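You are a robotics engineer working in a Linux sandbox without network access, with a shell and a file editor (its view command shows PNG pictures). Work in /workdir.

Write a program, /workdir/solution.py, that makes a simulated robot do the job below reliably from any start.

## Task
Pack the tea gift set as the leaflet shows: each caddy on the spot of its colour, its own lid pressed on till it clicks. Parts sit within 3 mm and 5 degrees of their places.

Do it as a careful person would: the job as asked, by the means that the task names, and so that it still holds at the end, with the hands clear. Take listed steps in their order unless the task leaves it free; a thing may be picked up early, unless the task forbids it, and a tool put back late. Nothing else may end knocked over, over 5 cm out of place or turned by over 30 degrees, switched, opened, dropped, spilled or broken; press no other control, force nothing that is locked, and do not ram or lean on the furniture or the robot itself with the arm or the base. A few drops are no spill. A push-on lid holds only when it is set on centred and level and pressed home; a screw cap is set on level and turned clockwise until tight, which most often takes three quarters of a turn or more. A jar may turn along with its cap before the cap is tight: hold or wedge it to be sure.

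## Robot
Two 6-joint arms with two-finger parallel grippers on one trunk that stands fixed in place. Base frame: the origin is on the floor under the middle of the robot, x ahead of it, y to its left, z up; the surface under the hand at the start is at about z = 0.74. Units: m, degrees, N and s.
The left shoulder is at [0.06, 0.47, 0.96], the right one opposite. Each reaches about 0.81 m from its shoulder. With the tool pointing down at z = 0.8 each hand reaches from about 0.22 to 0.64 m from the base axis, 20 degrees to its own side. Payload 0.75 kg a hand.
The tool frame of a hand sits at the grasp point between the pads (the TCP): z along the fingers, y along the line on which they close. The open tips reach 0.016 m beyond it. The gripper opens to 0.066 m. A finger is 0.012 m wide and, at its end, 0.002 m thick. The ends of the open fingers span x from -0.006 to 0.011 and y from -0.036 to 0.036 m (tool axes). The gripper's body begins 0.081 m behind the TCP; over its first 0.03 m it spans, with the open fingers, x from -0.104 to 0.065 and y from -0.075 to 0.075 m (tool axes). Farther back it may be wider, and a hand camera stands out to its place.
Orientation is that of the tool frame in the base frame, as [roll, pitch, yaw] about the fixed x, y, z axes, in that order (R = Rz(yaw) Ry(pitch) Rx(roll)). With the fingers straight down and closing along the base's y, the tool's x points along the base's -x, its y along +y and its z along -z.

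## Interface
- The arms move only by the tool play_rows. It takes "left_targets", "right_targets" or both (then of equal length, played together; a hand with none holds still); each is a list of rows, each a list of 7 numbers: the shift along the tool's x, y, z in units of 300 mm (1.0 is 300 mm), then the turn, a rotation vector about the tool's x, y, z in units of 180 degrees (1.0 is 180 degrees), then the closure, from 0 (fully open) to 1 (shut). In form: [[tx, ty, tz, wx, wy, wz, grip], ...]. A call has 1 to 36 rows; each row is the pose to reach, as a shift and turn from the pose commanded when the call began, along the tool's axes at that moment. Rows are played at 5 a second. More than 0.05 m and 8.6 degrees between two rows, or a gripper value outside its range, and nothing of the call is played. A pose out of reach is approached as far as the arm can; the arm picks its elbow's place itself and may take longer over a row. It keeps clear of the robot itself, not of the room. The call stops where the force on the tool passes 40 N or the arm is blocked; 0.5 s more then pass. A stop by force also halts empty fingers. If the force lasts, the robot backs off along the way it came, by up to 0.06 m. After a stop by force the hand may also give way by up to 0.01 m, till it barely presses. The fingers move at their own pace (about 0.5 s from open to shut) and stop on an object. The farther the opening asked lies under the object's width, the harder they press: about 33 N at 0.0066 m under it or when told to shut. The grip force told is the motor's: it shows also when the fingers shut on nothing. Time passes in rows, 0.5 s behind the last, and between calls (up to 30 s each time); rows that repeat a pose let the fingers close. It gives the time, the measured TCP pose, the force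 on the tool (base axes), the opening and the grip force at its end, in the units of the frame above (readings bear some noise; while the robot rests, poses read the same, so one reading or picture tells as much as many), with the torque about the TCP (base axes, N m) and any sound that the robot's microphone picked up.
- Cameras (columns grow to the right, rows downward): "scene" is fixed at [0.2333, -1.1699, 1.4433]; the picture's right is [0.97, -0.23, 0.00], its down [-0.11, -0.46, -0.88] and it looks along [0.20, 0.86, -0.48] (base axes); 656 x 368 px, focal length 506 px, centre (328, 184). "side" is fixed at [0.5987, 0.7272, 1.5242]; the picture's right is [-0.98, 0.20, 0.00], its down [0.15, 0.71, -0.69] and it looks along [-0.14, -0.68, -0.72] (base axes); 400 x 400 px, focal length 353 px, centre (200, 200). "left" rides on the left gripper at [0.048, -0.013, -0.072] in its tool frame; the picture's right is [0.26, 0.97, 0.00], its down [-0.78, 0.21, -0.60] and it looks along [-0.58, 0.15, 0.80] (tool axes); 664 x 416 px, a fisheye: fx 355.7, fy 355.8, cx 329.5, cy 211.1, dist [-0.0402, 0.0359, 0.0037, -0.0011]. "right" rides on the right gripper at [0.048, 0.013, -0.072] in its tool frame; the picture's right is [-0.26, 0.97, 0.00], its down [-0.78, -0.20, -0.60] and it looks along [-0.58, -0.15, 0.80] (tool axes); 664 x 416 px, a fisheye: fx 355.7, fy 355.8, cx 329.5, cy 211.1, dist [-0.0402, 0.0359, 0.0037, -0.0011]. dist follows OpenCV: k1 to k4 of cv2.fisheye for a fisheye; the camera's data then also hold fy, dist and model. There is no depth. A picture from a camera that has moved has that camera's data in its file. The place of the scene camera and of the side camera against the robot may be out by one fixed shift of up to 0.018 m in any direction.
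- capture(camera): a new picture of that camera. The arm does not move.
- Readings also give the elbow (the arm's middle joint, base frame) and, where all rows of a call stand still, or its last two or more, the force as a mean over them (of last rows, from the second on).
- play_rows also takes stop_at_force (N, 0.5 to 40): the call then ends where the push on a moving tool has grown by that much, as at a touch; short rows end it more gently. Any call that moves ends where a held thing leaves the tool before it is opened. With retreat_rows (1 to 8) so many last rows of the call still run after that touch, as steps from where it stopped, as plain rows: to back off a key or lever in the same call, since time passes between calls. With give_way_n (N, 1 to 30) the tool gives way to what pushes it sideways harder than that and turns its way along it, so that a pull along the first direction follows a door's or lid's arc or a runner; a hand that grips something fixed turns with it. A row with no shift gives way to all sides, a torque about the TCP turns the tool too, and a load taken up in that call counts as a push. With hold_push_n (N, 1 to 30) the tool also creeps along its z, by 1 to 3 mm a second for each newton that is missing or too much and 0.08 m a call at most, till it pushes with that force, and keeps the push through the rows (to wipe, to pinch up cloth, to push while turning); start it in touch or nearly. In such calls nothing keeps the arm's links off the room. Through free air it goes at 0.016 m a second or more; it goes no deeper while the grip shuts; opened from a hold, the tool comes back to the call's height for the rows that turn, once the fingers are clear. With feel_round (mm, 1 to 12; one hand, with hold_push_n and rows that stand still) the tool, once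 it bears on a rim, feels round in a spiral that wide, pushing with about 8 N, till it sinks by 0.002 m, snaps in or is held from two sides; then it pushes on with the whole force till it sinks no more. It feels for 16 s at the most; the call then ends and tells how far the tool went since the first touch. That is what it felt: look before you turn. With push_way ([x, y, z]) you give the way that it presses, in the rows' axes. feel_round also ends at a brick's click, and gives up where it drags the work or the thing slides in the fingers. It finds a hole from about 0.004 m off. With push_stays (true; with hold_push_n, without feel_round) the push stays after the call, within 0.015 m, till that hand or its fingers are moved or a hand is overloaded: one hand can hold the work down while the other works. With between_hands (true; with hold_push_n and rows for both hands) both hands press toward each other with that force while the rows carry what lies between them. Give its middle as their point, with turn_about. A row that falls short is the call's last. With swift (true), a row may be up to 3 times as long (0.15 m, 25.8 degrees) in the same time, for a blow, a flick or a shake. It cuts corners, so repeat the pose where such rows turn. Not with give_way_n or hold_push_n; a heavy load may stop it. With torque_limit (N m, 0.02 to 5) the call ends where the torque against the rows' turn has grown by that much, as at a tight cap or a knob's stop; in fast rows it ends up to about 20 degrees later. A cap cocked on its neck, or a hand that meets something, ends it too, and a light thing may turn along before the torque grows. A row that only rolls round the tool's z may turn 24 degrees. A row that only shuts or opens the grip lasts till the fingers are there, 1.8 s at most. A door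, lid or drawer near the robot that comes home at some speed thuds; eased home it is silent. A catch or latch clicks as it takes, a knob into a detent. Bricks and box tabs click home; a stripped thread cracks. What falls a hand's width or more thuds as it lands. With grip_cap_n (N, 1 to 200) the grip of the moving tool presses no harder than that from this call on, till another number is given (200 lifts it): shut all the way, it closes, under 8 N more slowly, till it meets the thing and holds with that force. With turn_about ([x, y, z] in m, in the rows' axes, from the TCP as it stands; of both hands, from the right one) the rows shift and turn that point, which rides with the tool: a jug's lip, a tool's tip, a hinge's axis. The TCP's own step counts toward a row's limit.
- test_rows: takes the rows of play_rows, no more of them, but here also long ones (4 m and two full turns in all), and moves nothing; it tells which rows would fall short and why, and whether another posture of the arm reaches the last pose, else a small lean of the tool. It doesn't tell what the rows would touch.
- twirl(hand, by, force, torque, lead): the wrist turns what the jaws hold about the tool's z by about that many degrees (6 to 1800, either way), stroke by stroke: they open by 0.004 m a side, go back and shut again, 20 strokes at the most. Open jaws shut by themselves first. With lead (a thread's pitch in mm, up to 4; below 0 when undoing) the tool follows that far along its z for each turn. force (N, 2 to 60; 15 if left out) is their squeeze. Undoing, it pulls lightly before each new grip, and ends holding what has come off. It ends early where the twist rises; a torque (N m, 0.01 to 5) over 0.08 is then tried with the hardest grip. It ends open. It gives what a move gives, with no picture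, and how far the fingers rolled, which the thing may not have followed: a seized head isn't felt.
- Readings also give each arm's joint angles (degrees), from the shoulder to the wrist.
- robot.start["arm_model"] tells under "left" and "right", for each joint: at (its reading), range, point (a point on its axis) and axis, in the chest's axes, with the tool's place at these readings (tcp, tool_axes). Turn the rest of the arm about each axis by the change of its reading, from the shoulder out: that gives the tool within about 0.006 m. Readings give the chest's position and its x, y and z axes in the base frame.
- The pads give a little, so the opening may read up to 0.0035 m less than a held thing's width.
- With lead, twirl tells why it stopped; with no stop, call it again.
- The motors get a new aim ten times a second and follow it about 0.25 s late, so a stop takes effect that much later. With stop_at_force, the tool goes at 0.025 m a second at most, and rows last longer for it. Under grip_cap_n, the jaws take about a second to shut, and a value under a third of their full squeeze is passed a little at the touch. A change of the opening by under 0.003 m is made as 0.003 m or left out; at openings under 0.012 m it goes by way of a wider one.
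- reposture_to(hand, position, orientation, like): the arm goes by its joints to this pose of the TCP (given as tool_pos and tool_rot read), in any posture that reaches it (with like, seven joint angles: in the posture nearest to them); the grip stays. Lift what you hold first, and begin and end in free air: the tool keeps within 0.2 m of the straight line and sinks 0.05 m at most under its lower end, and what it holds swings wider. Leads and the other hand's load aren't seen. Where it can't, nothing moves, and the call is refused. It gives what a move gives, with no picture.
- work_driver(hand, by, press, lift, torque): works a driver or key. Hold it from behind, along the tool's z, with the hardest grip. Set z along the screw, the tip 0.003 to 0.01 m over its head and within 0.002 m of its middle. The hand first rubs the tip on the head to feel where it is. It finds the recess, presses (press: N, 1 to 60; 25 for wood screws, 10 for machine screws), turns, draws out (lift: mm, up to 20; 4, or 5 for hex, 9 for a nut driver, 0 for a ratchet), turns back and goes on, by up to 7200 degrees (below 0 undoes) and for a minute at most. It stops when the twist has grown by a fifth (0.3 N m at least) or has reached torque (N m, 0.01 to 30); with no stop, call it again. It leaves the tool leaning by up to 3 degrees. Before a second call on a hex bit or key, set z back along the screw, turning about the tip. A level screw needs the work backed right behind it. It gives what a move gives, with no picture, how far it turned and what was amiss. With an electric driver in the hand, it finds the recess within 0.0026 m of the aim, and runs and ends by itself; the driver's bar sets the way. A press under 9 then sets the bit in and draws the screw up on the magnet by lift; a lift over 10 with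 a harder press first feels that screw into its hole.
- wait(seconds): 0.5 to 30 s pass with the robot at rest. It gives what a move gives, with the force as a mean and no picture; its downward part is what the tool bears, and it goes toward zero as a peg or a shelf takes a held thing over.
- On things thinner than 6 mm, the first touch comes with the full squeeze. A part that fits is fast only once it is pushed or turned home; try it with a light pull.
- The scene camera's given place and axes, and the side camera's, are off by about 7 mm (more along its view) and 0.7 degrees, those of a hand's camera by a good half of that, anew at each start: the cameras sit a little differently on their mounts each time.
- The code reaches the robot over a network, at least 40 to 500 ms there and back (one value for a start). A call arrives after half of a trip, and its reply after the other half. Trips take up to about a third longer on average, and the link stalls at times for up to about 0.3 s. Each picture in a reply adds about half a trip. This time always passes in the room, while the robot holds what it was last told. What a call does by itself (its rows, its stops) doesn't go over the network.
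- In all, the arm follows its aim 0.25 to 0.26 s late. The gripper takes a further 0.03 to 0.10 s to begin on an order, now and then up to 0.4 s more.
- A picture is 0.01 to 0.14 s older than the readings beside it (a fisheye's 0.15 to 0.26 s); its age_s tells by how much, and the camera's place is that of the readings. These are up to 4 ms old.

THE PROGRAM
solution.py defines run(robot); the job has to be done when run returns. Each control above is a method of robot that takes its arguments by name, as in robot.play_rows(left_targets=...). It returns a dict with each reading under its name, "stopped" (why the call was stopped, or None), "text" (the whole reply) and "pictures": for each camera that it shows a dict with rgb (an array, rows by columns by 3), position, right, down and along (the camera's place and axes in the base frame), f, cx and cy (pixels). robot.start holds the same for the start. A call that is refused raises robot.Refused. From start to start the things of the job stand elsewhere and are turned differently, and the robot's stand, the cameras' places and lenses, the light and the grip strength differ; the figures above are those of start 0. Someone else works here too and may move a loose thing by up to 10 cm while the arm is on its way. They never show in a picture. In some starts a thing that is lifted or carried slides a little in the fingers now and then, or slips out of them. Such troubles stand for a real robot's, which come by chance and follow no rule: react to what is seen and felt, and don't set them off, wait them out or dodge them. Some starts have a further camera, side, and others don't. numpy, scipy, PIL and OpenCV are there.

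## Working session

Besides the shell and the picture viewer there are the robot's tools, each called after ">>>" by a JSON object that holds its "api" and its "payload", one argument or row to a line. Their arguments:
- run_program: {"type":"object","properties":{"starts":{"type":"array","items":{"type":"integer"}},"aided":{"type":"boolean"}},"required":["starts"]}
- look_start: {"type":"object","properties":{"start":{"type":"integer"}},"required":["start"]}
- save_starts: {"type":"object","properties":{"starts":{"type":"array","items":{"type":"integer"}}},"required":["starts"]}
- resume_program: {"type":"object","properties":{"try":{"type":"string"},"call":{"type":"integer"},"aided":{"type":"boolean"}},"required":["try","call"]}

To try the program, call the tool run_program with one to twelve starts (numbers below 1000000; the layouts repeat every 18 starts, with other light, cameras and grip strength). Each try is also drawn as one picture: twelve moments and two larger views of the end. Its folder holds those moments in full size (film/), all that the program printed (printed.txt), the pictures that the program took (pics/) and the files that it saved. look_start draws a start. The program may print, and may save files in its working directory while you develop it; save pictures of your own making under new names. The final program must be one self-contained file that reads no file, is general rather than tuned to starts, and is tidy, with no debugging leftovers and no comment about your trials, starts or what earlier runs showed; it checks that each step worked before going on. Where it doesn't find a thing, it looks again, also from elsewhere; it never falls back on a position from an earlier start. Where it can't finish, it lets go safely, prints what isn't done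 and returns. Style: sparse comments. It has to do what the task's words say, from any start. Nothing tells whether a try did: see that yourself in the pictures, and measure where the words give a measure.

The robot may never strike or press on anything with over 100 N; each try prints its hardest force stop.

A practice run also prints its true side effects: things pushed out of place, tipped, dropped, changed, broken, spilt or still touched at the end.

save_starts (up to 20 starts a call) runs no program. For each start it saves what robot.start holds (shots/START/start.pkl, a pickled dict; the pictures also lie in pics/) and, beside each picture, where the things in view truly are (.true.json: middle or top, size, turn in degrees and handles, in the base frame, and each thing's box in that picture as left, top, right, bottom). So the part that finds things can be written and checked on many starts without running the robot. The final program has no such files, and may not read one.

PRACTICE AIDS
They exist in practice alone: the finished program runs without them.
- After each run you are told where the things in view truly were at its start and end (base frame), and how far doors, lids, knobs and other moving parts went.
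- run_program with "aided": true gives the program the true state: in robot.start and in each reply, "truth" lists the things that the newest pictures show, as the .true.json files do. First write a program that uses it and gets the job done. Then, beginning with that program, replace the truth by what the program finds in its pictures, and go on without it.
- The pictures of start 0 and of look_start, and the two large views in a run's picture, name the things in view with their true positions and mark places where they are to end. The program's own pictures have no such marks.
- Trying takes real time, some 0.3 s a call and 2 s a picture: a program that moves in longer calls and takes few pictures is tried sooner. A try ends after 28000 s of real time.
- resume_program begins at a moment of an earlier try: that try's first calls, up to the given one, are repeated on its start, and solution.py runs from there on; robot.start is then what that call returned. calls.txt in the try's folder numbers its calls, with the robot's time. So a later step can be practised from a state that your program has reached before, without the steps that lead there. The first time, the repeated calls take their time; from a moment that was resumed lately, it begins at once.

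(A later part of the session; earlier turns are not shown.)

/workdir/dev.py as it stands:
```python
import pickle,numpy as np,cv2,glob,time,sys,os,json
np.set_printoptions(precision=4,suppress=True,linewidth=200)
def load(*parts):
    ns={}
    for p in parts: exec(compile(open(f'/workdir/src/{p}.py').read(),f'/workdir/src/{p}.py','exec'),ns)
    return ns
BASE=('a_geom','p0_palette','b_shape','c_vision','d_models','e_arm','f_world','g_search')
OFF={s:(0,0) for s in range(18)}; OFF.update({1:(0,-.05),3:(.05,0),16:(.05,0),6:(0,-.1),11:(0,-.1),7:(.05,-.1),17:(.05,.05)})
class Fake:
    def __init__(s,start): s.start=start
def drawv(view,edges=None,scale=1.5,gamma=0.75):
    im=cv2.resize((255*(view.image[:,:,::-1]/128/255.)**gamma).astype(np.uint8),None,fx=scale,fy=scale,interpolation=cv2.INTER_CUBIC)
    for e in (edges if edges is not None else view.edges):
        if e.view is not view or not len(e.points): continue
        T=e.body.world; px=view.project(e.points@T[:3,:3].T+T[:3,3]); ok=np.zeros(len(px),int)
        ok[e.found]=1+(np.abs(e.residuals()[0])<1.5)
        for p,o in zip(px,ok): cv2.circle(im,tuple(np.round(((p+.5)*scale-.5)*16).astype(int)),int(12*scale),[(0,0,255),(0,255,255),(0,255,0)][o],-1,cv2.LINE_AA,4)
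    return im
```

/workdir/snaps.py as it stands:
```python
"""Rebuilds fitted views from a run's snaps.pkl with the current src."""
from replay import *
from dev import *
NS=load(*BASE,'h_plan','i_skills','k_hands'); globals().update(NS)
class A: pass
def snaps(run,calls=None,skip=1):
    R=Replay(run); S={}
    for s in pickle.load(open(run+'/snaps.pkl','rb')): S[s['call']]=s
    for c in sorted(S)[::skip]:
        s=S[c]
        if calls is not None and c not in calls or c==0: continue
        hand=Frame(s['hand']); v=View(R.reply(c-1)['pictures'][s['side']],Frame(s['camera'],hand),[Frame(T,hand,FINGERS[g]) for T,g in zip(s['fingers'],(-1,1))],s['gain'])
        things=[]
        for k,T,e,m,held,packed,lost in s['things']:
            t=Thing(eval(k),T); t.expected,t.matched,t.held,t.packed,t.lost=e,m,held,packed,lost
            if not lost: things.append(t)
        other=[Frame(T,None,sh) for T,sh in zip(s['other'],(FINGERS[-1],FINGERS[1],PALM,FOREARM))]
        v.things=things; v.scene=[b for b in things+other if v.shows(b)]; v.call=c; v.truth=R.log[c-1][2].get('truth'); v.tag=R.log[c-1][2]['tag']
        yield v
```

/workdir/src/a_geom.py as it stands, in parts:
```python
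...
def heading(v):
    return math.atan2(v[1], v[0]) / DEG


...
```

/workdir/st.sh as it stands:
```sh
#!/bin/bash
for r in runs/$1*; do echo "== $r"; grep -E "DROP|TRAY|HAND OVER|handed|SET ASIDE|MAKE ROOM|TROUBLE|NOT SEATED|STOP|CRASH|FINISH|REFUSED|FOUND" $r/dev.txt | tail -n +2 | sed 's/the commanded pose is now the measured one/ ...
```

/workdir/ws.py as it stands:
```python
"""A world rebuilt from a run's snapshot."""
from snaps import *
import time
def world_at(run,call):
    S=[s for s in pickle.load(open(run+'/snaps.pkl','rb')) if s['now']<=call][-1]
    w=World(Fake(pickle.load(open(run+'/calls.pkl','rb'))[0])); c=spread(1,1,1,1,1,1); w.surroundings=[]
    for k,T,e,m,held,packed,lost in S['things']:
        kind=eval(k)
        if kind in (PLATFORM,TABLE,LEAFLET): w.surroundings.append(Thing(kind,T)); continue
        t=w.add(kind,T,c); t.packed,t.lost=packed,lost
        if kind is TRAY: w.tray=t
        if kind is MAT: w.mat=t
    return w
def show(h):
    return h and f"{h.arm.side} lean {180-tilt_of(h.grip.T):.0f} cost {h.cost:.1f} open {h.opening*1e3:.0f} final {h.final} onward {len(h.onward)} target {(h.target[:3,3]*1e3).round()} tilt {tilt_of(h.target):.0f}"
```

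>>> {"api": "run_program", "payload": {
  "starts": [5076,5077,5078,5079,5080,5081,5082,5083,5084,5085,5086,5087]
}}

```text
start 5076: the program ran to its end; ended at 1130 s after 593 calls; force stops 0; side effects: none; picture: runs/038_start5076/film.png
truly, at the start (base frame, m): long divider middle [0.485, -0.22, 0.765], turned 0.0 degrees; short divider middle [0.33, -0.02, 0.765], turned -90.0 degrees; short divider middle [0.37, -0.02, 0.765], turned -90.0 degrees; short divider middle [0.41, -0.02, 0.765], turned -90.0 degrees; green tea caddy middle [0.518, 0.427, 0.778], turned -141.0 degrees; tea cup middle [0.639, 0.237, 0.773], turned 40.0 degrees; blue tea caddy middle [0.525, 0.28, 0.778], turned -90.0 degrees; tea cup middle [0.525, 0.195, 0.773], turned -90.0 degrees; orange tea caddy middle [0.619, 0.444, 0.775], turned 30.0 degrees; tea cup middle [0.431, 0.208, 0.773], turned 61.0 degrees; black tea caddy middle [0.423, 0.378, 0.778], turned -74.0 degrees; tea cup middle [0.31, 0.414, 0.773], turned 24.0 degrees; case cover middle [0.487, -0.41, 0.803], turned -1.0 degrees; green caddy lid middle [0.597, 0.329, 0.756], turned 73.0 degrees; blue caddy lid middle [0.325, 0.342, 0.756], turned -86.0 degrees; orange caddy lid middle [0.355, 0.186, 0.756], turned -81.0 degrees
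truly, at the end (base frame, m): long divider middle [0.537, -0.021, 0.773], turned 90.0 degrees; short divider middle [0.537, -0.086, 0.773], turned 180.0 degrees; short divider middle [0.536, 0.046, 0.773], turned 0.0 degrees; short divider middle [0.536, -0.021, 0.773], turned 180.0 degrees; green tea caddy middle [0.57, 0.078, 0.786], turned 174.0 degrees; tea cup middle [0.505, 0.078, 0.781], turned 10.0 degrees; blue tea caddy middle [0.57, 0.013, 0.786], turned -150.0 degrees; tea cup middle [0.504, 0.012, 0.781], turned -104.0 degrees; orange tea caddy middle [0.571, -0.053, 0.786], turned -43.0 degrees; tea cup middle [0.505, -0.053, 0.781], turned 16.0 degrees; black tea caddy middle [0.571, -0.12, 0.786], turned -119.0 degrees; tea cup middle [0.504, -0.119, 0.781], turned -21.0 degrees; case cover middle [0.537, -0.021, 0.811], turned 90.0 degrees; green caddy lid middle [0.57, 0.078, 0.812], turned 59.0 degrees; blue caddy lid middle [0.57, 0.013, 0.812], turned -175.0 degrees; orange caddy lid middle [0.571, -0.053, 0.812], turned -170.0 degrees

start 5077: the program ran to its end; ended at 1243 s after 620 calls; force stops 0; side effects: none; picture: runs/038_start5077/film.png
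truly, at the start (base frame, m): long divider middle [0.485, -0.27, 0.765], turned 0.0 degrees; short divider middle [0.33, -0.07, 0.765], turned -90.0 degrees; short divider middle [0.37, -0.07, 0.765], turned -90.0 degrees; short divider middle [0.41, -0.07, 0.765], turned -90.0 degrees; green tea caddy middle [0.445, 0.267, 0.778], turned 146.0 degrees; tea cup middle [0.603, 0.164, 0.773], turned 12.0 degrees; blue tea caddy middle [0.679, 0.299, 0.775], turned -165.0 degrees; tea cup middle [0.399, 0.438, 0.763], turned -15.0 degrees; orange tea caddy middle [0.441, 0.151, 0.778], turned -26.0 degrees; tea cup middle [0.381, 0.043, 0.773], turned 75.0 degrees; black tea caddy middle [0.321, 0.222, 0.778], turned -15.0 degrees; tea cup middle [0.345, -0.186, 0.773], turned 54.0 degrees; case cover middle [0.518, -0.457, 0.803], turned 172.0 degrees; green caddy lid middle [0.534, 0.313, 0.756], turned -122.0 degrees; blue caddy lid middle [0.466, 0.4, 0.752], turned -1.0 degrees; orange caddy lid middle [0.579, 0.395, 0.753], turned 111.0 degrees
truly, at the end (base frame, m): long divider middle [0.539, -0.07, 0.773], turned 90.0 degrees; short divider middle [0.539, -0.136, 0.773], turned -180.0 degrees; short divider middle [0.538, -0.071, 0.773], turned 180.0 degrees; short divider middle [0.539, -0.004, 0.773], turned 0.0 degrees; green tea caddy middle [0.573, 0.028, 0.786], turned 91.0 degrees; tea cup middle [0.507, 0.029, 0.781], turned -3.0 degrees; blue tea caddy middle [0.571, -0.036, 0.786], turned 165.0 degrees; tea cup middle [0.506, -0.169, 0.781], turned -170.0 degrees; orange tea caddy middle [0.573, -0.102, 0.786], turned -21.0 degrees; tea cup middle [0.506, -0.037, 0.781], turned 61.0 degrees; black tea caddy middle [0.572, -0.17, 0.786],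 turned -30.0 degrees; tea cup middle [0.505, -0.103, 0.781], turned 54.0 degrees; case cover middle [0.539, -0.07, 0.811], turned -90.0 degrees; green caddy lid middle [0.573, 0.028, 0.812], turned -179.0 degrees; blue caddy lid middle [0.571, -0.036, 0.812], turned -124.0 degrees; orange caddy lid middle [0.573, -0.102, 0.812], turned 18.0 degrees

start 5078: the program ran to its end; ended at 1217 s after 637 calls; force stops 0; side effects: none; picture: runs/038_start5078/film.png
truly, at the start (base frame, m): long divider middle [0.485, -0.22, 0.765], turned 0.0 degrees; short divider middle [0.33, -0.02, 0.765], turned -90.0 degrees; short divider middle [0.37, -0.02, 0.765], turned -90.0 degrees; short divider middle [0.41, -0.02, 0.765], turned -90.0 degrees; green tea caddy middle [0.605, 0.28, 0.778], turned -90.0 degrees; tea cup middle [0.589, 0.176, 0.773], turned -80.0 degrees; blue tea caddy middle [0.525, 0.28, 0.778], turned -90.0 degrees; tea cup middle [0.373, 0.449, 0.764], turned 15.0 degrees; orange tea caddy middle [0.388, 0.29, 0.778], turned 0.0 degrees; tea cup middle [0.362, 0.373, 0.773], turned 165.0 degrees; black tea caddy middle [0.361, 0.122, 0.778], turned 43.0 degrees; tea cup middle [0.349, 0.215, 0.773], turned -141.0 degrees; case cover middle [0.474, -0.38, 0.803], turned -15.0 degrees; green caddy lid middle [0.643, 0.436, 0.754], turned 112.0 degrees; blue caddy lid middle [0.517, 0.396, 0.756], turned 52.0 degrees; orange caddy lid middle [0.445, 0.365, 0.756], turned 90.0 degrees
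truly, at the end (base frame, m): long divider middle [0.538, -0.019, 0.773], turned 90.0 degrees; short divider middle [0.538, -0.085, 0.773], turned -180.0 degrees; short divider middle [0.538, 0.047, 0.773], turned 0.0 degrees; short divider middle [0.538, -0.019, 0.773], turned 180.0 degrees; green tea caddy middle [0.572, 0.079, 0.786], turned -120.0 degrees; tea cup middle [0.506, 0.014, 0.781], turned -94.0 degrees; blue tea caddy middle [0.571, 0.015, 0.786], turned 151.0 degrees; tea cup middle [0.506, -0.118, 0.781], turned -45.0 degrees; orange tea caddy middle [0.571, -0.051, 0.786], turned -32.0 degrees; tea cup middle [0.505, 0.08, 0.781], turned 135.0 degrees; black tea caddy middle [0.571, -0.118, 0.786], turned 17.0 degrees; tea cup middle [0.506, -0.051, 0.781], turned 127.0 degrees; case cover middle [0.539, -0.02, 0.811], turned 90.0 degrees; green caddy lid middle [0.572, 0.079, 0.812], turned 50.0 degrees; blue caddy lid middle [0.571, 0.015, 0.812], turned 112.0 degrees; orange caddy lid middle [0.571, -0.051, 0.812], turned -46.0 degrees

start 5079: the program ran to its end; ended at 1381 s after 674 calls; force stops 0; side effects: none; picture: runs/038_start5079/film.png
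truly, at the start (base frame, m): long divider middle [0.535, -0.22, 0.765], turned 0.0 degrees; short divider middle [0.38, -0.02, 0.765], turned -90.0 degrees; short divider middle [0.42, -0.02, 0.765], turned -90.0 degrees; short divider middle [0.46, -0.02, 0.765], turned -90.0 degrees; green tea caddy middle [0.692, 0.453, 0.773], turned -26.0 degrees; tea cup middle [0.764, 0.341, 0.763], turned -106.0 degrees; blue tea caddy middle [0.605, 0.447, 0.774], turned -66.0 degrees; tea cup middle [0.642, 0.176, 0.773], turned 141.0 degrees; orange tea caddy middle [0.491, 0.296, 0.778], turned 14.0 degrees; tea cup middle [0.36, 0.16, 0.773], turned -115.0 degrees; black tea caddy middle [0.574, 0.275, 0.778], turned -62.0 degrees; tea cup middle [0.377, 0.263, 0.773], turned 159.0 degrees; case cover middle [0.527, -0.434, 0.803], turned -74.0 degrees; green caddy lid middle [0.657, 0.262, 0.756], turned 3.0 degrees; blue caddy lid middle [0.442, 0.107, 0.756], turned -39.0 degrees; orange caddy lid middle [0.468, 0.399, 0.756], turned 165.0 degrees
truly, at the end (base frame, m): long divider middle [0.588, -0.02, 0.773], turned 90.0 degrees; short divider middle [0.588, -0.086, 0.773], turned -180.0 degrees; short divider middle [0.588, 0.046, 0.773], turned 0.0 degrees; short divider middle [0.588, -0.02, 0.773], turned -180.0 degrees; green tea caddy middle [0.622, 0.079, 0.786], turned -87.0 degrees; tea cup middle [0.556, -0.12, 0.781], turned 133.0 degrees; blue tea caddy middle [0.622, 0.013, 0.786], turned 159.0 degrees; tea cup middle [0.556, 0.014, 0.781], turned 126.0 degrees; orange tea caddy middle [0.622, -0.053, 0.786], turned -32.0 degrees; tea cup middle [0.556, 0.079, 0.781], turned -86.0 degrees; black tea caddy middle [0.623, -0.118, 0.786],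 turned -107.0 degrees; tea cup middle [0.556, -0.053, 0.781], turned 69.0 degrees; case cover middle [0.588, -0.021, 0.811], turned 90.0 degrees; green caddy lid middle [0.622, 0.079, 0.812], turned 4.0 degrees; blue caddy lid middle [0.622, 0.013, 0.812], turned -128.0 degrees; orange caddy lid middle [0.622, -0.053, 0.812], turned -163.0 degrees

start 5080: the program ran to its end; ended at 1317 s after 577 calls; force stops 0; side effects: none; picture: runs/038_start5080/film.png
truly, at the start (base frame, m): long divider middle [0.485, -0.22, 0.765], turned 0.0 degrees; short divider middle [0.33, -0.02, 0.765], turned -90.0 degrees; short divider middle [0.37, -0.02, 0.765], turned -90.0 degrees; short divider middle [0.41, -0.02, 0.765], turned -90.0 degrees; green tea caddy middle [0.592, 0.28, 0.778], turned 1.0 degrees; tea cup middle [0.633, 0.198, 0.773], turned 177.0 degrees; blue tea caddy middle [0.644, 0.361, 0.778], turned -146.0 degrees; tea cup middle [0.517, 0.235, 0.773], turned -25.0 degrees; orange tea caddy middle [0.568, 0.444, 0.775], turned 83.0 degrees; tea cup middle [0.425, 0.261, 0.773], turned 140.0 degrees; black tea caddy middle [0.316, 0.099, 0.778], turned 166.0 degrees; tea cup middle [0.33, 0.173, 0.773], turned 163.0 degrees; case cover middle [0.434, -0.406, 0.803], turned -121.0 degrees; green caddy lid middle [0.652, 0.446, 0.752], turned -28.0 degrees; blue caddy lid middle [0.518, 0.319, 0.756], turned 14.0 degrees; orange caddy lid middle [0.331, 0.25, 0.756], turned -71.0 degrees
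truly, at the end (base frame, m): long divider middle [0.538, -0.021, 0.773], turned 90.0 degrees; short divider middle [0.538, -0.087, 0.773], turned 180.0 degrees; short divider middle [0.538, 0.045, 0.773], turned 0.0 degrees; short divider middle [0.538, -0.021, 0.773], turned 180.0 degrees; green tea caddy middle [0.572, 0.076, 0.786], turned -29.0 degrees; tea cup middle [0.505, -0.054, 0.781], turned 162.0 degrees; blue tea caddy middle [0.573, 0.011, 0.786], turned -176.0 degrees; tea cup middle [0.506, 0.011, 0.781], turned -40.0 degrees; orange tea caddy middle [0.571, -0.054, 0.786], turned 9.0 degrees; tea cup middle [0.507, 0.077, 0.781], turned 125.0 degrees; black tea caddy middle [0.572, -0.12, 0.786], turned 150.0 degrees; tea cup middle [0.505, -0.119, 0.781], turned 43.0 degrees; case cover middle [0.538, -0.022, 0.811], turned 90.0 degrees; green caddy lid middle [0.572, 0.076, 0.812], turned -120.0 degrees; blue caddy lid middle [0.573, 0.011, 0.812], turned 89.0 degrees; orange caddy lid middle [0.571, -0.054, 0.812], turned -11.0 degrees

start 5081: the program ran to its end; ended at 1193 s after 588 calls; force stops 0; side effects: none; picture: runs/038_start5081/film.png
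truly, at the start (base frame, m): long divider middle [0.485, -0.22, 0.765], turned 0.0 degrees; short divider middle [0.33, -0.02, 0.765], turned -90.0 degrees; short divider middle [0.37, -0.02, 0.765], turned -90.0 degrees; short divider middle [0.41, -0.02, 0.765], turned -90.0 degrees; green tea caddy middle [0.615, 0.31, 0.778], turned -131.0 degrees; tea cup middle [0.638, 0.199, 0.773], turned 134.0 degrees; blue tea caddy middle [0.346, 0.369, 0.778], turned 169.0 degrees; tea cup middle [0.478, 0.186, 0.773], turned -76.0 degrees; orange tea caddy middle [0.445, 0.28, 0.778], turned -90.0 degrees; tea cup middle [0.394, 0.105, 0.773], turned -23.0 degrees; black tea caddy middle [0.414, 0.453, 0.773], turned -55.0 degrees; tea cup middle [0.349, 0.249, 0.773], turned 43.0 degrees; case cover middle [0.509, -0.43, 0.803], turned 77.0 degrees; green caddy lid middle [0.622, 0.435, 0.755], turned -96.0 degrees; blue caddy lid middle [0.509, 0.425, 0.756], turned 95.0 degrees; orange caddy lid middle [0.309, 0.144, 0.756], turned -59.0 degrees
truly, at the end (base frame, m): long divider middle [0.538, -0.021, 0.773], turned 90.0 degrees; short divider middle [0.538, -0.087, 0.773], turned 180.0 degrees; short divider middle [0.538, 0.045, 0.773], turned 0.0 degrees; short divider middle [0.538, -0.021, 0.773], turned 180.0 degrees; green tea caddy middle [0.572, 0.077, 0.786], turned -162.0 degrees; tea cup middle [0.505, 0.078, 0.781], turned 118.0 degrees; blue tea caddy middle [0.571, 0.012, 0.786], turned 77.0 degrees; tea cup middle [0.505, -0.054, 0.781], turned 13.0 degrees; orange tea caddy middle [0.572, -0.053, 0.786], turned -139.0 degrees; tea cup middle [0.505, 0.012, 0.781], turned -23.0 degrees; black tea caddy middle [0.571, -0.12, 0.786], turned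 154.0 degrees; tea cup middle [0.505, -0.12, 0.781], turned 13.0 degrees; case cover middle [0.538, -0.022, 0.811], turned -90.0 degrees; green caddy lid middle [0.572, 0.077, 0.812], turned 174.0 degrees; blue caddy lid middle [0.571, 0.012, 0.812], turned 154.0 degrees; orange caddy lid middle [0.572, -0.053, 0.812], turned -90.0 degrees

start 5082: the program ran to its end; ended at 1306 s after 555 calls; force stops 0; side effects: none; picture: runs/038_start5082/film.png
truly, at the start (base frame, m): long divider middle [0.485, -0.32, 0.765], turned 0.0 degrees; short divider middle [0.33, -0.12, 0.765], turned -90.0 degrees; short divider middle [0.37, -0.12, 0.765], turned -90.0 degrees; short divider middle [0.41, -0.12, 0.765], turned -90.0 degrees; green tea caddy middle [0.531, 0.121, 0.778], turned 15.0 degrees; tea cup middle [0.634, 0.095, 0.773], turned 38.0 degrees; blue tea caddy middle [0.528, 0.345, 0.775], turned 176.0 degrees; tea cup middle [0.618, 0.35, 0.765], turned -116.0 degrees; orange tea caddy middle [0.405, -0.011, 0.778], turned -6.0 degrees; tea cup middle [0.445, 0.095, 0.773], turned -90.0 degrees; black tea caddy middle [0.335, 0.124, 0.778], turned 39.0 degrees; tea cup middle [0.333, 0.051, 0.773], turned -4.0 degrees; case cover middle [0.45, -0.524, 0.803], turned 33.0 degrees; green caddy lid middle [0.661, 0.19, 0.756], turned 169.0 degrees; blue caddy lid middle [0.349, 0.214, 0.756], turned 155.0 degrees; orange caddy lid middle [0.49, 0.198, 0.756], turned 160.0 degrees
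truly, at the end (base frame, m): long divider middle [0.539, -0.12, 0.773], turned 90.0 degrees; short divider middle [0.539, -0.186, 0.773], turned 180.0 degrees; short divider middle [0.539, -0.12, 0.773], turned 180.0 degrees; short divider middle [0.54, -0.054, 0.773], turned 180.0 degrees; green tea caddy middle [0.573, -0.021, 0.786], turned 75.0 degrees; tea cup middle [0.507, -0.153, 0.781], turned -6.0 degrees; blue tea caddy middle [0.572, -0.087, 0.786], turned 101.0 degrees; tea cup middle [0.507, -0.219, 0.781], turned -161.0 degrees; orange tea caddy middle [0.572, -0.153, 0.786], turned -6.0 degrees; tea cup middle [0.506, -0.021, 0.781], turned -90.0 degrees; black tea caddy middle [0.573, -0.218, 0.786], turned 23.0 degrees; tea cup middle [0.506, -0.088, 0.781], turned -19.0 degrees; case cover middle [0.539, -0.12, 0.811], turned 90.0 degrees; green caddy lid middle [0.573, -0.021, 0.812], turned 169.0 degrees; blue caddy lid middle [0.572, -0.087, 0.812], turned 126.0 degrees; orange caddy lid middle [0.572, -0.153, 0.812], turned 130.0 degrees

start 5083: the program ran to its end; ended at 1274 s after 567 calls; force stops 0; side effects: none; picture: runs/038_start5083/film.png
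truly, at the start (base frame, m): long divider middle [0.535, -0.32, 0.765], turned 0.0 degrees; short divider middle [0.38, -0.12, 0.765], turned -90.0 degrees; short divider middle [0.42, -0.12, 0.765], turned -90.0 degrees; short divider middle [0.46, -0.12, 0.765], turned -90.0 degrees; green tea caddy middle [0.655, 0.18, 0.778], turned -90.0 degrees; tea cup middle [0.667, 0.08, 0.773], turned 178.0 degrees; blue tea caddy middle [0.647, 0.344, 0.775], turned -85.0 degrees; tea cup middle [0.575, 0.095, 0.773], turned -90.0 degrees; orange tea caddy middle [0.469, 0.016, 0.778], turned 156.0 degrees; tea cup middle [0.443, 0.108, 0.773], turned -90.0 degrees; black tea caddy middle [0.357, 0.191, 0.778], turned 90.0 degrees; tea cup middle [0.366, 0.086, 0.773], turned -36.0 degrees; case cover middle [0.587, -0.532, 0.803], turned 113.0 degrees; green caddy lid middle [0.692, 0.262, 0.756], turned -159.0 degrees; blue caddy lid middle [0.546, 0.235, 0.756], turned 57.0 degrees; orange caddy lid middle [0.471, 0.254, 0.756], turned 7.0 degrees
truly, at the end (base frame, m): long divider middle [0.587, -0.121, 0.773], turned 90.0 degrees; short divider middle [0.587, -0.187, 0.773], turned -180.0 degrees; short divider middle [0.587, -0.121, 0.773], turned 180.0 degrees; short divider middle [0.587, -0.055, 0.773], turned -180.0 degrees; green tea caddy middle [0.621, -0.022, 0.786], turned -150.0 degrees; tea cup middle [0.555, -0.087, 0.781], turned 178.0 degrees; blue tea caddy middle [0.621, -0.087, 0.786], turned -160.0 degrees; tea cup middle [0.554, -0.023, 0.781], turned -105.0 degrees; orange tea caddy middle [0.622, -0.154, 0.786], turned 155.0 degrees; tea cup middle [0.555, -0.153, 0.781], turned -105.0 degrees; black tea caddy middle [0.621, -0.22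, 0.786], turned 74.0 degrees; tea cup middle [0.555, -0.219, 0.781], turned -51.0 degrees; case cover middle [0.587, -0.121, 0.811], turned -90.0 degrees; green caddy lid middle [0.621, -0.022, 0.812], turned 157.0 degrees; blue caddy lid middle [0.621, -0.087, 0.812], turned 27.0 degrees; orange caddy lid middle [0.622, -0.154, 0.812], turned -38.0 degrees

start 5084: the program ran to its end; ended at 1096 s after 571 calls; force stops 0; side effects: none; picture: runs/038_start5084/film.png
truly, at the start (base frame, m): long divider middle [0.485, -0.22, 0.765], turned 0.0 degrees; short divider middle [0.33, -0.02, 0.765], turned -90.0 degrees; short divider middle [0.37, -0.02, 0.765], turned -90.0 degrees; short divider middle [0.41, -0.02, 0.765], turned -90.0 degrees; green tea caddy middle [0.635, 0.263, 0.778], turned -73.0 degrees; tea cup middle [0.605, 0.195, 0.773], turned -90.0 degrees; blue tea caddy middle [0.458, 0.275, 0.778], turned -116.0 degrees; tea cup middle [0.541, 0.364, 0.773], turned -176.0 degrees; orange tea caddy middle [0.312, 0.444, 0.775], turned -44.0 degrees; tea cup middle [0.431, 0.474, 0.764], turned 17.0 degrees; black tea caddy middle [0.343, 0.247, 0.778], turned 153.0 degrees; tea cup middle [0.364, 0.164, 0.773], turned -139.0 degrees; case cover middle [0.546, -0.396, 0.803], turned -173.0 degrees; green caddy lid middle [0.658, 0.352, 0.756], turned -133.0 degrees; blue caddy lid middle [0.524, 0.446, 0.752], turned 165.0 degrees; orange caddy lid middle [0.473, 0.194, 0.756], turned 153.0 degrees
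truly, at the end (base frame, m): long divider middle [0.538, -0.021, 0.773], turned 90.0 degrees; short divider middle [0.538, -0.086, 0.773], turned 180.0 degrees; short divider middle [0.538, 0.046, 0.773], turned 0.0 degrees; short divider middle [0.538, -0.021, 0.773], turned 179.0 degrees; green tea caddy middle [0.572, 0.078, 0.786], turned -103.0 degrees; tea cup middle [0.506, -0.054, 0.781], turned -104.0 degrees; blue tea caddy middle [0.572, 0.012, 0.786], turned -175.0 degrees; tea cup middle [0.506, 0.078, 0.781], turned 154.0 degrees; orange tea caddy middle [0.57, -0.053, 0.786], turned -148.0 degrees; tea cup middle [0.504, -0.12, 0.781], turned -132.0 degrees; black tea caddy middle [0.57, -0.12, 0.786], turned 124.0 degrees; tea cup middle [0.506, 0.012, 0.781], turned -168.0 degrees; case cover middle [0.539, -0.021, 0.811], turned -90.0 degrees; green caddy lid middle [0.572, 0.078, 0.812], turned -147.0 degrees; blue caddy lid middle [0.572, 0.012, 0.812], turned 69.0 degrees; orange caddy lid middle [0.57, -0.053, 0.812], turned -128.0 degrees

start 5085: the program ran to its end; ended at 1365 s after 605 calls; force stops 0; side effects: none; picture: runs/038_start5085/film.png
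truly, at the start (base frame, m): long divider middle [0.485, -0.22, 0.765], turned 0.0 degrees; short divider middle [0.33, -0.02, 0.765], turned -90.0 degrees; short divider middle [0.37, -0.02, 0.765], turned -90.0 degrees; short divider middle [0.41, -0.02, 0.765], turned -90.0 degrees; green tea caddy middle [0.593, 0.291, 0.778], turned 87.0 degrees; tea cup middle [0.631, 0.169, 0.773], turned -163.0 degrees; blue tea caddy middle [0.516, 0.316, 0.778], turned -173.0 degrees; tea cup middle [0.553, 0.482, 0.763], turned 3.0 degrees; orange tea caddy middle [0.366, 0.12, 0.778], turned 5.0 degrees; tea cup middle [0.507, 0.175, 0.773], turned 66.0 degrees; black tea caddy middle [0.399, 0.428, 0.778], turned 6.0 degrees; tea cup middle [0.448, 0.356, 0.773], turned 93.0 degrees; case cover middle [0.524, -0.356, 0.803], turned -20.0 degrees; green caddy lid middle [0.647, 0.381, 0.756], turned -159.0 degrees; blue caddy lid middle [0.352, 0.289, 0.756], turned 25.0 degrees; orange caddy lid middle [0.471, 0.439, 0.754], turned -164.0 degrees
truly, at the end (base frame, m): long divider middle [0.538, -0.02, 0.773], turned 90.0 degrees; short divider middle [0.537, -0.086, 0.773], turned 180.0 degrees; short divider middle [0.538, 0.046, 0.773], turned 0.0 degrees; short divider middle [0.538, -0.021, 0.773], turned 180.0 degrees; green tea caddy middle [0.571, 0.079, 0.786], turned 57.0 degrees; tea cup middle [0.505, -0.052, 0.781], turned -178.0 degrees; blue tea caddy middle [0.572, 0.012, 0.786], turned -95.0 degrees; tea cup middle [0.505, -0.119, 0.781], turned -97.0 degrees; orange tea caddy middle [0.572, -0.053, 0.786], turned -13.0 degrees; tea cup middle [0.505, 0.012, 0.781], turned 51.0 degrees; black tea caddy middle [0.571, -0.119, 0.786], turned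 -54.0 degrees; tea cup middle [0.506, 0.078, 0.781], turned 62.0 degrees; case cover middle [0.537, -0.021, 0.811], turned 90.0 degrees; green caddy lid middle [0.571, 0.079, 0.812], turned 171.0 degrees; blue caddy lid middle [0.572, 0.012, 0.812], turned 85.0 degrees; orange caddy lid middle [0.572, -0.053, 0.812], turned 75.0 degrees

start 5086: the program ran to its end; ended at 1163 s after 586 calls; force stops 0; side effects: none; picture: runs/038_start5086/film.png
truly, at the start (base frame, m): long divider middle [0.485, -0.22, 0.765], turned 0.0 degrees; short divider middle [0.33, -0.02, 0.765], turned -90.0 degrees; short divider middle [0.37, -0.02, 0.765], turned -90.0 degrees; short divider middle [0.41, -0.02, 0.765], turned -90.0 degrees; green tea caddy middle [0.651, 0.332, 0.778], turned -41.0 degrees; tea cup middle [0.662, 0.236, 0.773], turned 81.0 degrees; blue tea caddy middle [0.355, 0.122, 0.778], turned -80.0 degrees; tea cup middle [0.637, 0.424, 0.773], turned -153.0 degrees; orange tea caddy middle [0.518, 0.192, 0.778], turned 57.0 degrees; tea cup middle [0.408, 0.219, 0.773], turned 35.0 degrees; black tea caddy middle [0.307, 0.289, 0.778], turned -119.0 degrees; tea cup middle [0.326, 0.207, 0.773], turned 85.0 degrees; case cover middle [0.479, -0.442, 0.803], turned -136.0 degrees; green caddy lid middle [0.553, 0.365, 0.756], turned -45.0 degrees; blue caddy lid middle [0.445, 0.437, 0.754], turned 30.0 degrees; orange caddy lid middle [0.406, 0.328, 0.756], turned -13.0 degrees
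truly, at the end (base frame, m): long divider middle [0.537, -0.02, 0.773], turned 90.0 degrees; short divider middle [0.538, -0.086, 0.773], turned 180.0 degrees; short divider middle [0.537, 0.045, 0.773], turned 0.0 degrees; short divider middle [0.537, -0.021, 0.773], turned 180.0 degrees; green tea caddy middle [0.571, 0.079, 0.786], turned -72.0 degrees; tea cup middle [0.506, 0.078, 0.781], turned 51.0 degrees; blue tea caddy middle [0.571, 0.013, 0.786], turned -95.0 degrees; tea cup middle [0.504, -0.12, 0.781], turned 148.0 degrees; orange tea caddy middle [0.57, -0.053, 0.786], turned 27.0 degrees; tea cup middle [0.505, 0.013, 0.781], turned 39.0 degrees; black tea caddy middle [0.57, -0.12, 0.786], turned -134.0 degrees; tea cup middle [0.504, -0.052, 0.781], turned 175.0 degrees; case cover middle [0.538, -0.02, 0.811], turned 90.0 degrees; green caddy lid middle [0.571, 0.079, 0.812], turned -75.0 degrees; blue caddy lid middle [0.571, 0.013, 0.812], turned -92.0 degrees; orange caddy lid middle [0.57, -0.053, 0.812], turned 31.0 degrees

start 5087: the program ran to its end; ended at 1551 s after 734 calls; force stops 0; side effects: none; picture: runs/038_start5087/film.png
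truly, at the start (base frame, m): long divider middle [0.485, -0.32, 0.765], turned 0.0 degrees; short divider middle [0.33, -0.12, 0.765], turned -90.0 degrees; short divider middle [0.37, -0.12, 0.765], turned -90.0 degrees; short divider middle [0.41, -0.12, 0.765], turned -90.0 degrees; green tea caddy middle [0.413, 0.025, 0.778], turned -19.0 degrees; tea cup middle [0.633, 0.08, 0.773], turned -106.0 degrees; blue tea caddy middle [0.496, 0.185, 0.778], turned 118.0 degrees; tea cup middle [0.546, 0.069, 0.773], turned -176.0 degrees; orange tea caddy middle [0.613, 0.166, 0.778], turned 3.0 degrees; tea cup middle [0.604, 0.259, 0.773], turned -74.0 degrees; black tea caddy middle [0.399, 0.344, 0.775], turned -133.0 degrees; tea cup middle [0.336, 0.029, 0.773], turned 78.0 degrees; case cover middle [0.513, -0.507, 0.803], turned 141.0 degrees; green caddy lid middle [0.505, 0.342, 0.753], turned 136.0 degrees; blue caddy lid middle [0.525, 0.265, 0.756], turned 90.0 degrees; orange caddy lid middle [0.377, 0.163, 0.756], turned 6.0 degrees
truly, at the end (base frame, m): long divider middle [0.539, -0.12, 0.773], turned 90.0 degrees; short divider middle [0.539, -0.186, 0.773], turned -180.0 degrees; short divider middle [0.539, -0.121, 0.773], turned -180.0 degrees; short divider middle [0.539, -0.054, 0.773], turned 180.0 degrees; green tea caddy middle [0.572, -0.021, 0.786], turned -20.0 degrees; tea cup middle [0.506, -0.153, 0.781], turned -166.0 degrees; blue tea caddy middle [0.573, -0.087, 0.786], turned 103.0 degrees; tea cup middle [0.506, -0.021, 0.781], turned 169.0 degrees; orange tea caddy middle [0.572, -0.152, 0.786], turned -13.0 degrees; tea cup middle [0.506, -0.219, 0.781], turned -119.0 degrees; black tea caddy middle [0.572, -0.219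, 0.786], turned -99.0 degrees; tea cup middle [0.506, -0.087, 0.781], turned 63.0 degrees; case cover middle [0.54, -0.119, 0.811], turned -90.0 degrees; green caddy lid middle [0.572, -0.021, 0.812], turned -1.0 degrees; blue caddy lid middle [0.573, -0.087, 0.812], turned 29.0 degrees; orange caddy lid middle [0.572, -0.152, 0.812], turned 50.0 degrees
```

```bash
cd /workdir; cat t96.out | head -40; ./st.sh 038 130 10 | grep -v truth | head -80; ls runs/038_start5080; cat t48.py
```

```text
182
1042.338283777237
1 [ 0.76 -0.14 -0.72 -0.02 -0.04 -0.06 92.46 95.41] [3.49 2.36 4.17 0.15 0.18 0.2  2.12 0.79]
-1 [ 0.39 -0.26 -0.43 -0.02 -0.04  0.1  92.09 95.32] [3.26 2.36 4.22 0.16 0.17 0.2  2.12 0.89]
[[  72.      1.      4.41   -3.49   -5.3     0.1     0.03    0.1    85.     95.  ]
 [5057.     -1.      1.9     1.76   -5.86    0.04   -0.05    0.09   86.     95.  ]
 [3112.     -1.      3.41    0.78   -9.74    0.12    0.09   -0.06   85.     93.  ]
 [5054.      1.     -3.06   -3.5    -1.4     0.22   -0.34   -0.08   86.     94.  ]
 [ 213.     -1.      5.08    7.37   -0.3    -0.29   -0.02    0.39   87.     95.  ]
 [ 217.     -1.     -1.73   -3.25    3.45    0.11   -0.3    -0.04   88.     96.  ]
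 [  55.     -1.      2.01   -2.28    2.02    0.      0.08    0.15   88.     96.  ]
 [3102.     -1.      8.09    3.35   -6.6    -0.02    0.15    0.14   87.     94.  ]
 [3209.      1.     -6.29   -0.01    1.81    0.06   -0.22   -0.32   87.     94.  ]
 [  52.     -1.     -1.73    1.58    5.02    0.21   -0.14   -0.03   87.     94.  ]
 [4066.     -1.     -0.43   -3.36    1.31    0.02    0.07   -0.01   89.     96.  ]
 [3205.      1.      0.21   -1.04    6.02    0.18    0.25   -0.31   89.     96.  ]
 [3233.      1.     -1.89   -0.77    3.77   -0.07    0.02    0.09   89.     96.  ]
 [  16.      1.     -1.82    1.32    3.21   -0.32    0.06    0.07   89.     96.  ]]
[[5061.     -1.      2.97    1.24   -5.46   -0.49    0.14    0.63   94.     95.  ]
 [  60.     -1.     -2.41    1.14   -5.22   -0.11   -0.05    0.59   88.     93.  ]
 [5047.      1.      2.08   -0.3    -6.62    0.26    0.02   -0.57   91.     94.  ]
 [5054.     -1.      4.64    0.94   -3.83   -0.29   -0.17    0.56   89.     94.  ]
 [3004.      1.     -2.88    1.4     4.4    -0.41   -0.16    0.55   90.     96.  ]
 [  47.     -1.      0.51    0.89   -0.6    -0.15   -0.31    0.55   94.     96.  ]
 [   5.     -1.     -2.76    1.63    6.8     0.18   -0.11   -0.55   91.     96.  ]
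 [1010.     -1.      1.93   -4.96    1.97    0.47   -0.11   -0.54   93.     96.  ]]
== runs/038_start5076
[98 211s] TROUBLE the long divider doesn't go in
[591 1117s] FINISH MB 612 unfilled [] failures 0 lag [[[-0.1, -0.2, -0.2, -0.0, 0.2, -0.2], [-0.1, 0.0, -0.2, 0.1, 0.4, -0.1]], [[
== runs/038_start5077
[319 638s] TROUBLE something has moved
[325 654s] FOUND [('blue lid', 514, 442, 2)] missing [] 1s
[618 1231s] FINISH MB 616 unfilled [] failures 1 lag [[[-0.0, -0.2, 0.1, -0.1, -0.1, 0.0], [-0.0, 0.0, 0.1, 0.1, -0.1, 0.1]], [[0.
== runs/038_start5078
[138 302s] TROUBLE something has moved
[142 312s] FOUND [('black ca', 445, 177, 0)] missing [] 2s
[635 1205s] FINISH MB 616 unfilled [] failures 1 lag [[[-0.0, 0.0, -0.1, -0.1, -0.1, -0.1], [-0.0, 0.1, 0.0, 0.1, 0.1, 0.2]], [[0.
== runs/038_start5079
[345 732s] TROUBLE something has moved
[354 755s] FOUND [('orange l', 456, 145, 2)] missing [] 5s
[672 1367s] FINISH MB 616 unfilled [] failures 1 lag [[[-0.0, -0.2, -0.0, 0.1, -0.1, -0.1], [-0.0, 0.1, 0.2, 0.1, 0.0, 0.1]], [[0.
== runs/038_start5080
[291 688s] TROUBLE something has moved
[295 700s] FOUND [('cup', 419, 261, 0)] missing [] 2s
[495 1149s] NOT SEATED blue caddy [2.  0.1 0.1] 44/56 
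[574 1302s] FINISH MB 612 unfilled [] failures 2 lag [[[-0.1, -0.2, -0.1, -0.1, 0.0, -0.2], [-0.1, 0.3, -0.2, 0.1, 0.3, -0.0]], [[
== runs/038_start5081
[210 447s] TROUBLE something has moved
[216 462s] FOUND [('orange c', 548, 281, 0)] missing [] 2s
[586 1180s] FINISH MB 612 unfilled [] failures 1 lag [[[0.0, -0.1, 0.1, -0.1, -0.1, 0.0], [0.0, -0.0, 0.1, 0.1, 0.0, 0.2]], [[-0.1
== runs/038_start5082
[553 1291s] FINISH MB 612 unfilled [] failures 0 lag [[[-0.0, -0.2, -0.2, -0.1, 0.1, -0.0], [0.0, 0.1, -0.1, 0.1, 0.2, 0.2]], [[0.
== runs/038_start5083
[565 1260s] FINISH MB 612 unfilled [] failures 0 lag [[[-0.1, -0.3, 0.2, -0.1, -0.1, -0.1], [-0.0, -0.0, 0.2, 0.0, 0.0, 0.1]], [[0
== runs/038_start5084
[318 623s] TROUBLE something has moved
[324 635s] FOUND [('blue lid', 607, 493, 1)] missing [] 2s
[569 1083s] FINISH MB 612 unfilled [] failures 1 lag [[[-0.1, -0.4, -0.1, -0.0, -0.1, -0.2], [-0.1, -0.0, 0.2, 0.1, 0.2, -0.1]], [
== runs/038_start5085
[48 154s] TROUBLE something has moved
[52 166s] FOUND [('long div', 489, -222, 0)] missing [] 6s
[54 178s] TROUBLE something has moved
[58 190s] FOUND [('cover', 500, -370, 0)] missing [] 3s
[603 1351s] FINISH MB 613 unfilled [] failures 2 lag [[[-0.0, -0.3, -0.2, 0.0, 0.1, -0.2], [0.0, 0.1, -0.0, 0.2, 0.2, -0.1]], [[-0
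== runs/038_start5086
[421 836s] TROUBLE something has moved
[427 846s] FOUND [('cup', 400, 150, 0)] missing [] 3s
[584 1150s] FINISH MB 617 unfilled [] failures 1 lag [[[-0.1, -0.4, 0.4, -0.1, -0.2, -0.0], [-0.0, -0.2, 0.3, 0.1, 0.1, 0.1]], [[0
== runs/038_start5087
[308 660s] STOP row 5 (right hand): the held thing left the tool; 
[308 660s] TROUBLE the right arm was stopped on its way
[316 672s] FOUND [('black ca', 441, -65, 91)] missing [] 5s
[332 737s] STOP row 24 (left hand): the held thing left the tool; 
[332 737s] TROUBLE the left arm was stopped on its way
[340 754s] FOUND [('black ca', 418, 136, 88)] missing [] 11s
[732 1538s] FINISH MB 612 unfilled [] failures 2 lag [[[-0.0, -0.2, 0.1, 0.0, -0.1, -0.1], [-0.0, 0.0, 0.1, 0.2, 0.2, 0.1]], [[0.0
calls.pkl
calls.txt
dev.txt
film
film.png
pics
printed.txt
snaps.pkl
solution.py
"""end state of each run: true offsets from the places (tray frame from the dividers) and the program's estimate"""
from snaps import *
np.set_printoptions(precision=1,suppress=True,linewidth=220)
ALL={}
for run in sorted(glob.glob('runs/'+sys.argv[1]+'*')):
    if not os.path.exists(run+'/snaps.pkl'): continue
    log=pickle.load(open(run+'/calls.pkl','rb'))[1]; S=pickle.load(open(run+'/snaps.pkl','rb'))
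    if 'show' in sys.argv: print([r[2]['truth'] for r in log if r[2].get('truth')][-30][:3]); break
    aud=[s for s in S if 'audit' in log[s['call']-1][2]['tag']]
    if not aud: continue
    s=aud[-1]; tray=[t[1] for t in s['things'] if t[0]=='TRAY'][0]; T=[]
    for c in range(s['call'],s['call']-12,-1):
        for t in log[c-1][2].get('truth') or []:
            if all(t['name']!=u['name'] or norm(np.subtract(t['centre'],u['centre']))>.02 for u in T): T.append(t)
    div=[t for t in T if 'divider' in t['name']]; est=[apply(inv(tray),t[1][:3,3]) for t in s['things'] if t[0] in('LONG','SHORT')]
    if len(div)<4: print(run,'dividers',len(div)); continue
    o=np.mean([t['centre'][:2] for t in div],0)-np.mean(est,0)[:2]; line=''
    for t in s['things']:
        if t[0][:3] in('CLO','CUP') and t[5]:
            e=apply(inv(tray),t[1][:3,3])[:2]; nom=np.array([.033*np.sign(e[0]),(np.floor(e[1]/.066)+.5)*.066])
            u=min(T,key=lambda u:norm(u['centre'][:2]-o-e)); tr=u['centre'][:2]-o
            if norm(tr-e)>.01: continue
            ALL.setdefault(t[0][:3],[]).append(np.r_[e-tr,tr-nom]*1e3); line+=f' {(tr-nom)*1e3}/{(e-nom)*1e3}'
    print(run[5:],line.replace('  ',' '))
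for k,v in ALL.items():
    v=np.array(v); print(k,len(v),'est-true mean',v[:,:2].mean(0),'sd',v[:,:2].std(0),'true mean',v[:,2:].mean(0),'true dist pct',np.percentile(np.linalg.norm(v[:,2:],axis=1),[50,90,100]))
```

```bash
cd /workdir && awk -F'[][ ]' '$2>=36 && $2<=66' runs/038_start5085/dev.txt | cut -c1-260 | head -50; echo; awk -F'[][ ]' '$2>=80 && $2<=112' runs/038_start5076/dev.txt | cut -c1-220 | head -50
```

```text
[46 117s] FOUND [('cover', 525, -354, 0), ('long div', 489, -222, 0), ('short di', 374, -21, 0), ('short di', 414, -21, 0), ('short di', 334, -22, 0), ('green ca', 597, 290, 0), ('blue cad', 520, 315, 0), ('orange c', 370, 119, 0), ('black ca', 403, 428, 1), (
[46 117s] MAT [-0.3  0.2 -0.  -0.   0.   0. ] ['green', 'blue', 'orange', 'black'] worst []
[46 117s] PICK long divider right lean 10 x -108 cost 1.2  open 19 tilt 0 final at [ 489. -222.  765.] q [ 42.  25. 114. -13.  36.  50.]
[47 154s]  vantage right long divider True [ 457. -388.  870.]
[48 154s] TROUBLE something has moved
[52 166s] FOUND [('long div', 489, -222, 0)] missing [] 6s
[52 166s] AUDIT []
[52 166s] PICK long divider right lean 10 x -108 cost 1.3  open 19 tilt 0 final at [ 489. -222.  765.] q [ 42.  25. 114. -14.  35.  51.]
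[53 178s]  vantage right long divider True [ 492. -264.  867.]
[54 178s] TROUBLE something has moved
[58 190s] FOUND [('cover', 500, -370, 0)] missing [] 3s
[58 190s] AUDIT []
[58 190s] PICK long divider right lean 20 x -110 cost 1.5  open 19 tilt 0 final at [ 489. -222.  765.] q [ 46.  23. 120. -35.  28.  73.]
[59 201s]  vantage right long divider True [ 473. -284.  871.]
[60 201s]  watch 137/141 moved [-0.   0.   0.1 -0.  -0.   0. ] 
[62 209s]  watch 113/120 moved [-0.  -0.1  0.   0.   0.   0. ] 
[64 211s]  watch 150/161 moved [ 0. -0.  0.  0.  0.  0.] 
[65 214s]   settle 1 [0.8 0.9] [ 0.2 -0.2 -0.1]
[66 215s]   jaws -5 -> 1.8 33.1 [ 0.1  0.2  0.   0.1  0.  -0.1]

[87 201s]   settle 12 [1.9 1.9] [ 0.2 -0.3 -0.1]
[89 201s]  hold 132/137 moved [-0.2  0.1 -0.2 -0.1 -0.1 -0. ] w 1.9 
[93 208s]   settle 4 [ 0.7 -0.1] [-0.1  0.   0.1]
[95 208s]  hold 136/140 moved [ 0.1  0.   0.2 -0.   0.1 -0. ] w 1.9 
[98 211s]  hold 123/129 moved [ 1.6  0.   1.  -0.   2.6 -0.1] w 1.9 
[98 211s] TROUBLE the long divider doesn't go in
[99 215s]   settle 1 [ 1. -4.] [-0.1  0.1  0.2]
[103 229s]  vantage left long divider True [331.  47. 938.]
[105 229s]  hold 114/129 moved [ 0.2  0.  -0.5 -0.   0.4  0.1] w 1.9 
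[110 238s]   settle 5 [0.8 1.1] [-0.  -0.1  0.1]
[112 238s]  hold 109/124 moved [ 0.2  0.   0.  -0.   0.1  0. ] w 1.9 
```

```bash
cd /workdir && export OMP_NUM_THREADS=1 && cat sv.py | head -30; python sv.py runs/038_start5085 48,54 1.0
```

```text
"""python sv.py run calls [scale] : fitted views from snaps -> v/r.png"""
from snaps import *
C=[int(a) for a in sys.argv[2].split(',')]; sc=float(sys.argv[3]) if len(sys.argv)>3 else 1.2; ims=[]; names=[]
for v in snaps(sys.argv[1],C):
    E=[Edges(v,t,v.scene,4) for t in v.scene if isinstance(t,Thing) and t.kind not in (TABLE,LEAFLET,PLATFORM)]
    ims.append(drawv(v,E,sc,0.6)); names.append(v.call)
montage(ims,2 if len(ims)<=4 else 3,'v/r.png',1.0,names)
```

View /workdir/v/r.png

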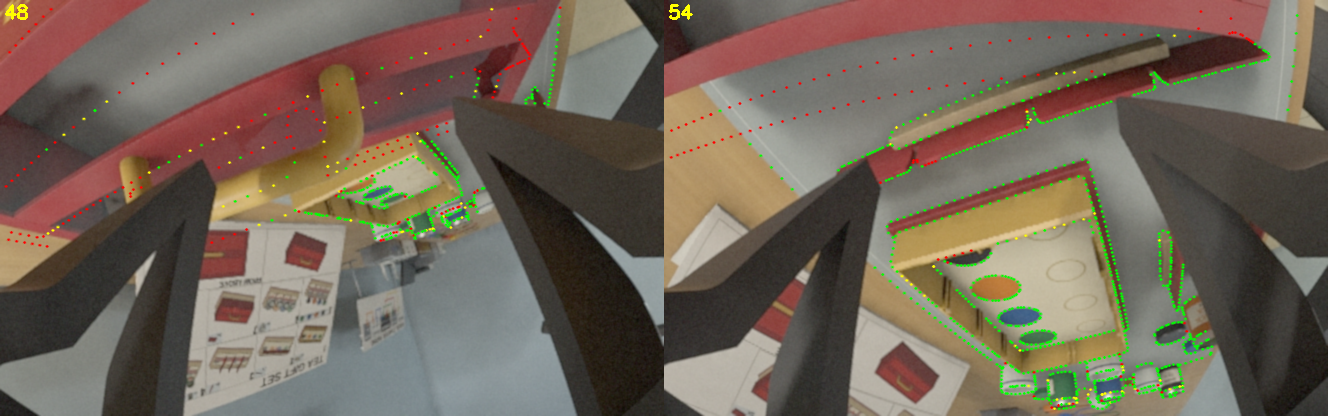

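```bash
cd /workdir && export OMP_NUM_THREADS=1 && cat > t99.py <<'EOF'
from snaps import *
from ws import *
run='runs/038_start5085'
log=pickle.load(open(run+'/calls.pkl','rb'))[1]
for c in range(44,60):
    r=log[c-1]; d=r[2]
    print(c,r[0],d.get('right_tool_pos'),d.get('right_tool_rot'),d.get('right_ft_force'),d.get('heard'))
S=pickle.load(open(run+'/snaps.pkl','rb'))
for s in S:
    if 44<=s['call']<=60:
        print(s['call'],[(t[0],(t[1][:3,3]*1e3).round(0).tolist(),round(heading(t[1][:3,0]))) for t in s['things'] if t[0]=='COVER'])
EOF
python t99.py 2>&1 | cut -c1-200 | head -40
```

```text
44 capture None None None None
45 play_rows [0.5676, -0.4219, 0.9877] [-176.0, -7.1, 153.2] [-8.4, -1.4, -3.0] None
46 capture None None None None
47 play_rows [0.4495, -0.3839, 0.8668] [170.5, 37.8, -112.8] [4.7, -0.8, -2.4] None
48 capture None None None None
49 play_rows [0.4894, -0.3225, 0.9436] [173.1, -18.3, -93.2] [-3.5, -2.1, 0.1] None
50 capture None None None None
51 play_rows [0.4391, -0.2229, 0.9451] [-176.4, -22.9, -141.4] [-5.7, -3.5, -1.6] None
52 capture None None None None
53 play_rows [0.4887, -0.264, 0.8645] [-178.8, 7.9, -96.4] [5.7, 2.3, -0.7] None
54 capture None None None None
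55 play_rows [0.4921, -0.3824, 1.012] [174.0, -21.9, -128.2] [-7.3, -1.7, -2.2] None
56 capture None None None None
57 play_rows [0.4791, -0.2746, 1.0097] [-176.2, -8.3, 148.6] [5.6, 2.0, 1.1] None
58 capture None None None None
59 play_rows [0.4659, -0.2804, 0.8671] [-171.7, 29.6, -101.7] [4.5, 1.2, -2.3] None
44 []
46 []
44 [('COVER', [525.0, -354.0, 749.0], 164)]
46 [('COVER', [525.0, -354.0, 749.0], 164)]
48 [('COVER', [525.0, -354.0, 749.0], 164)]
50 [('COVER', [525.0, -354.0, 749.0], 164)]
52 [('COVER', [525.0, -354.0, 749.0], 164)]
50 [('COVER', [525.0, -354.0, 749.0], 164)]
52 [('COVER', [525.0, -354.0, 749.0], 164)]
54 [('COVER', [525.0, -354.0, 749.0], 164)]
56 [('COVER', [525.0, -354.0, 749.0], 164)]
58 [('COVER', [525.0, -354.0, 749.0], 164)]
56 [('COVER', [500.0, -370.0, 749.0], 160)]
58 [('COVER', [500.0, -370.0, 749.0], 160)]
60 [('COVER', [500.0, -370.0, 749.0], 160)]
```

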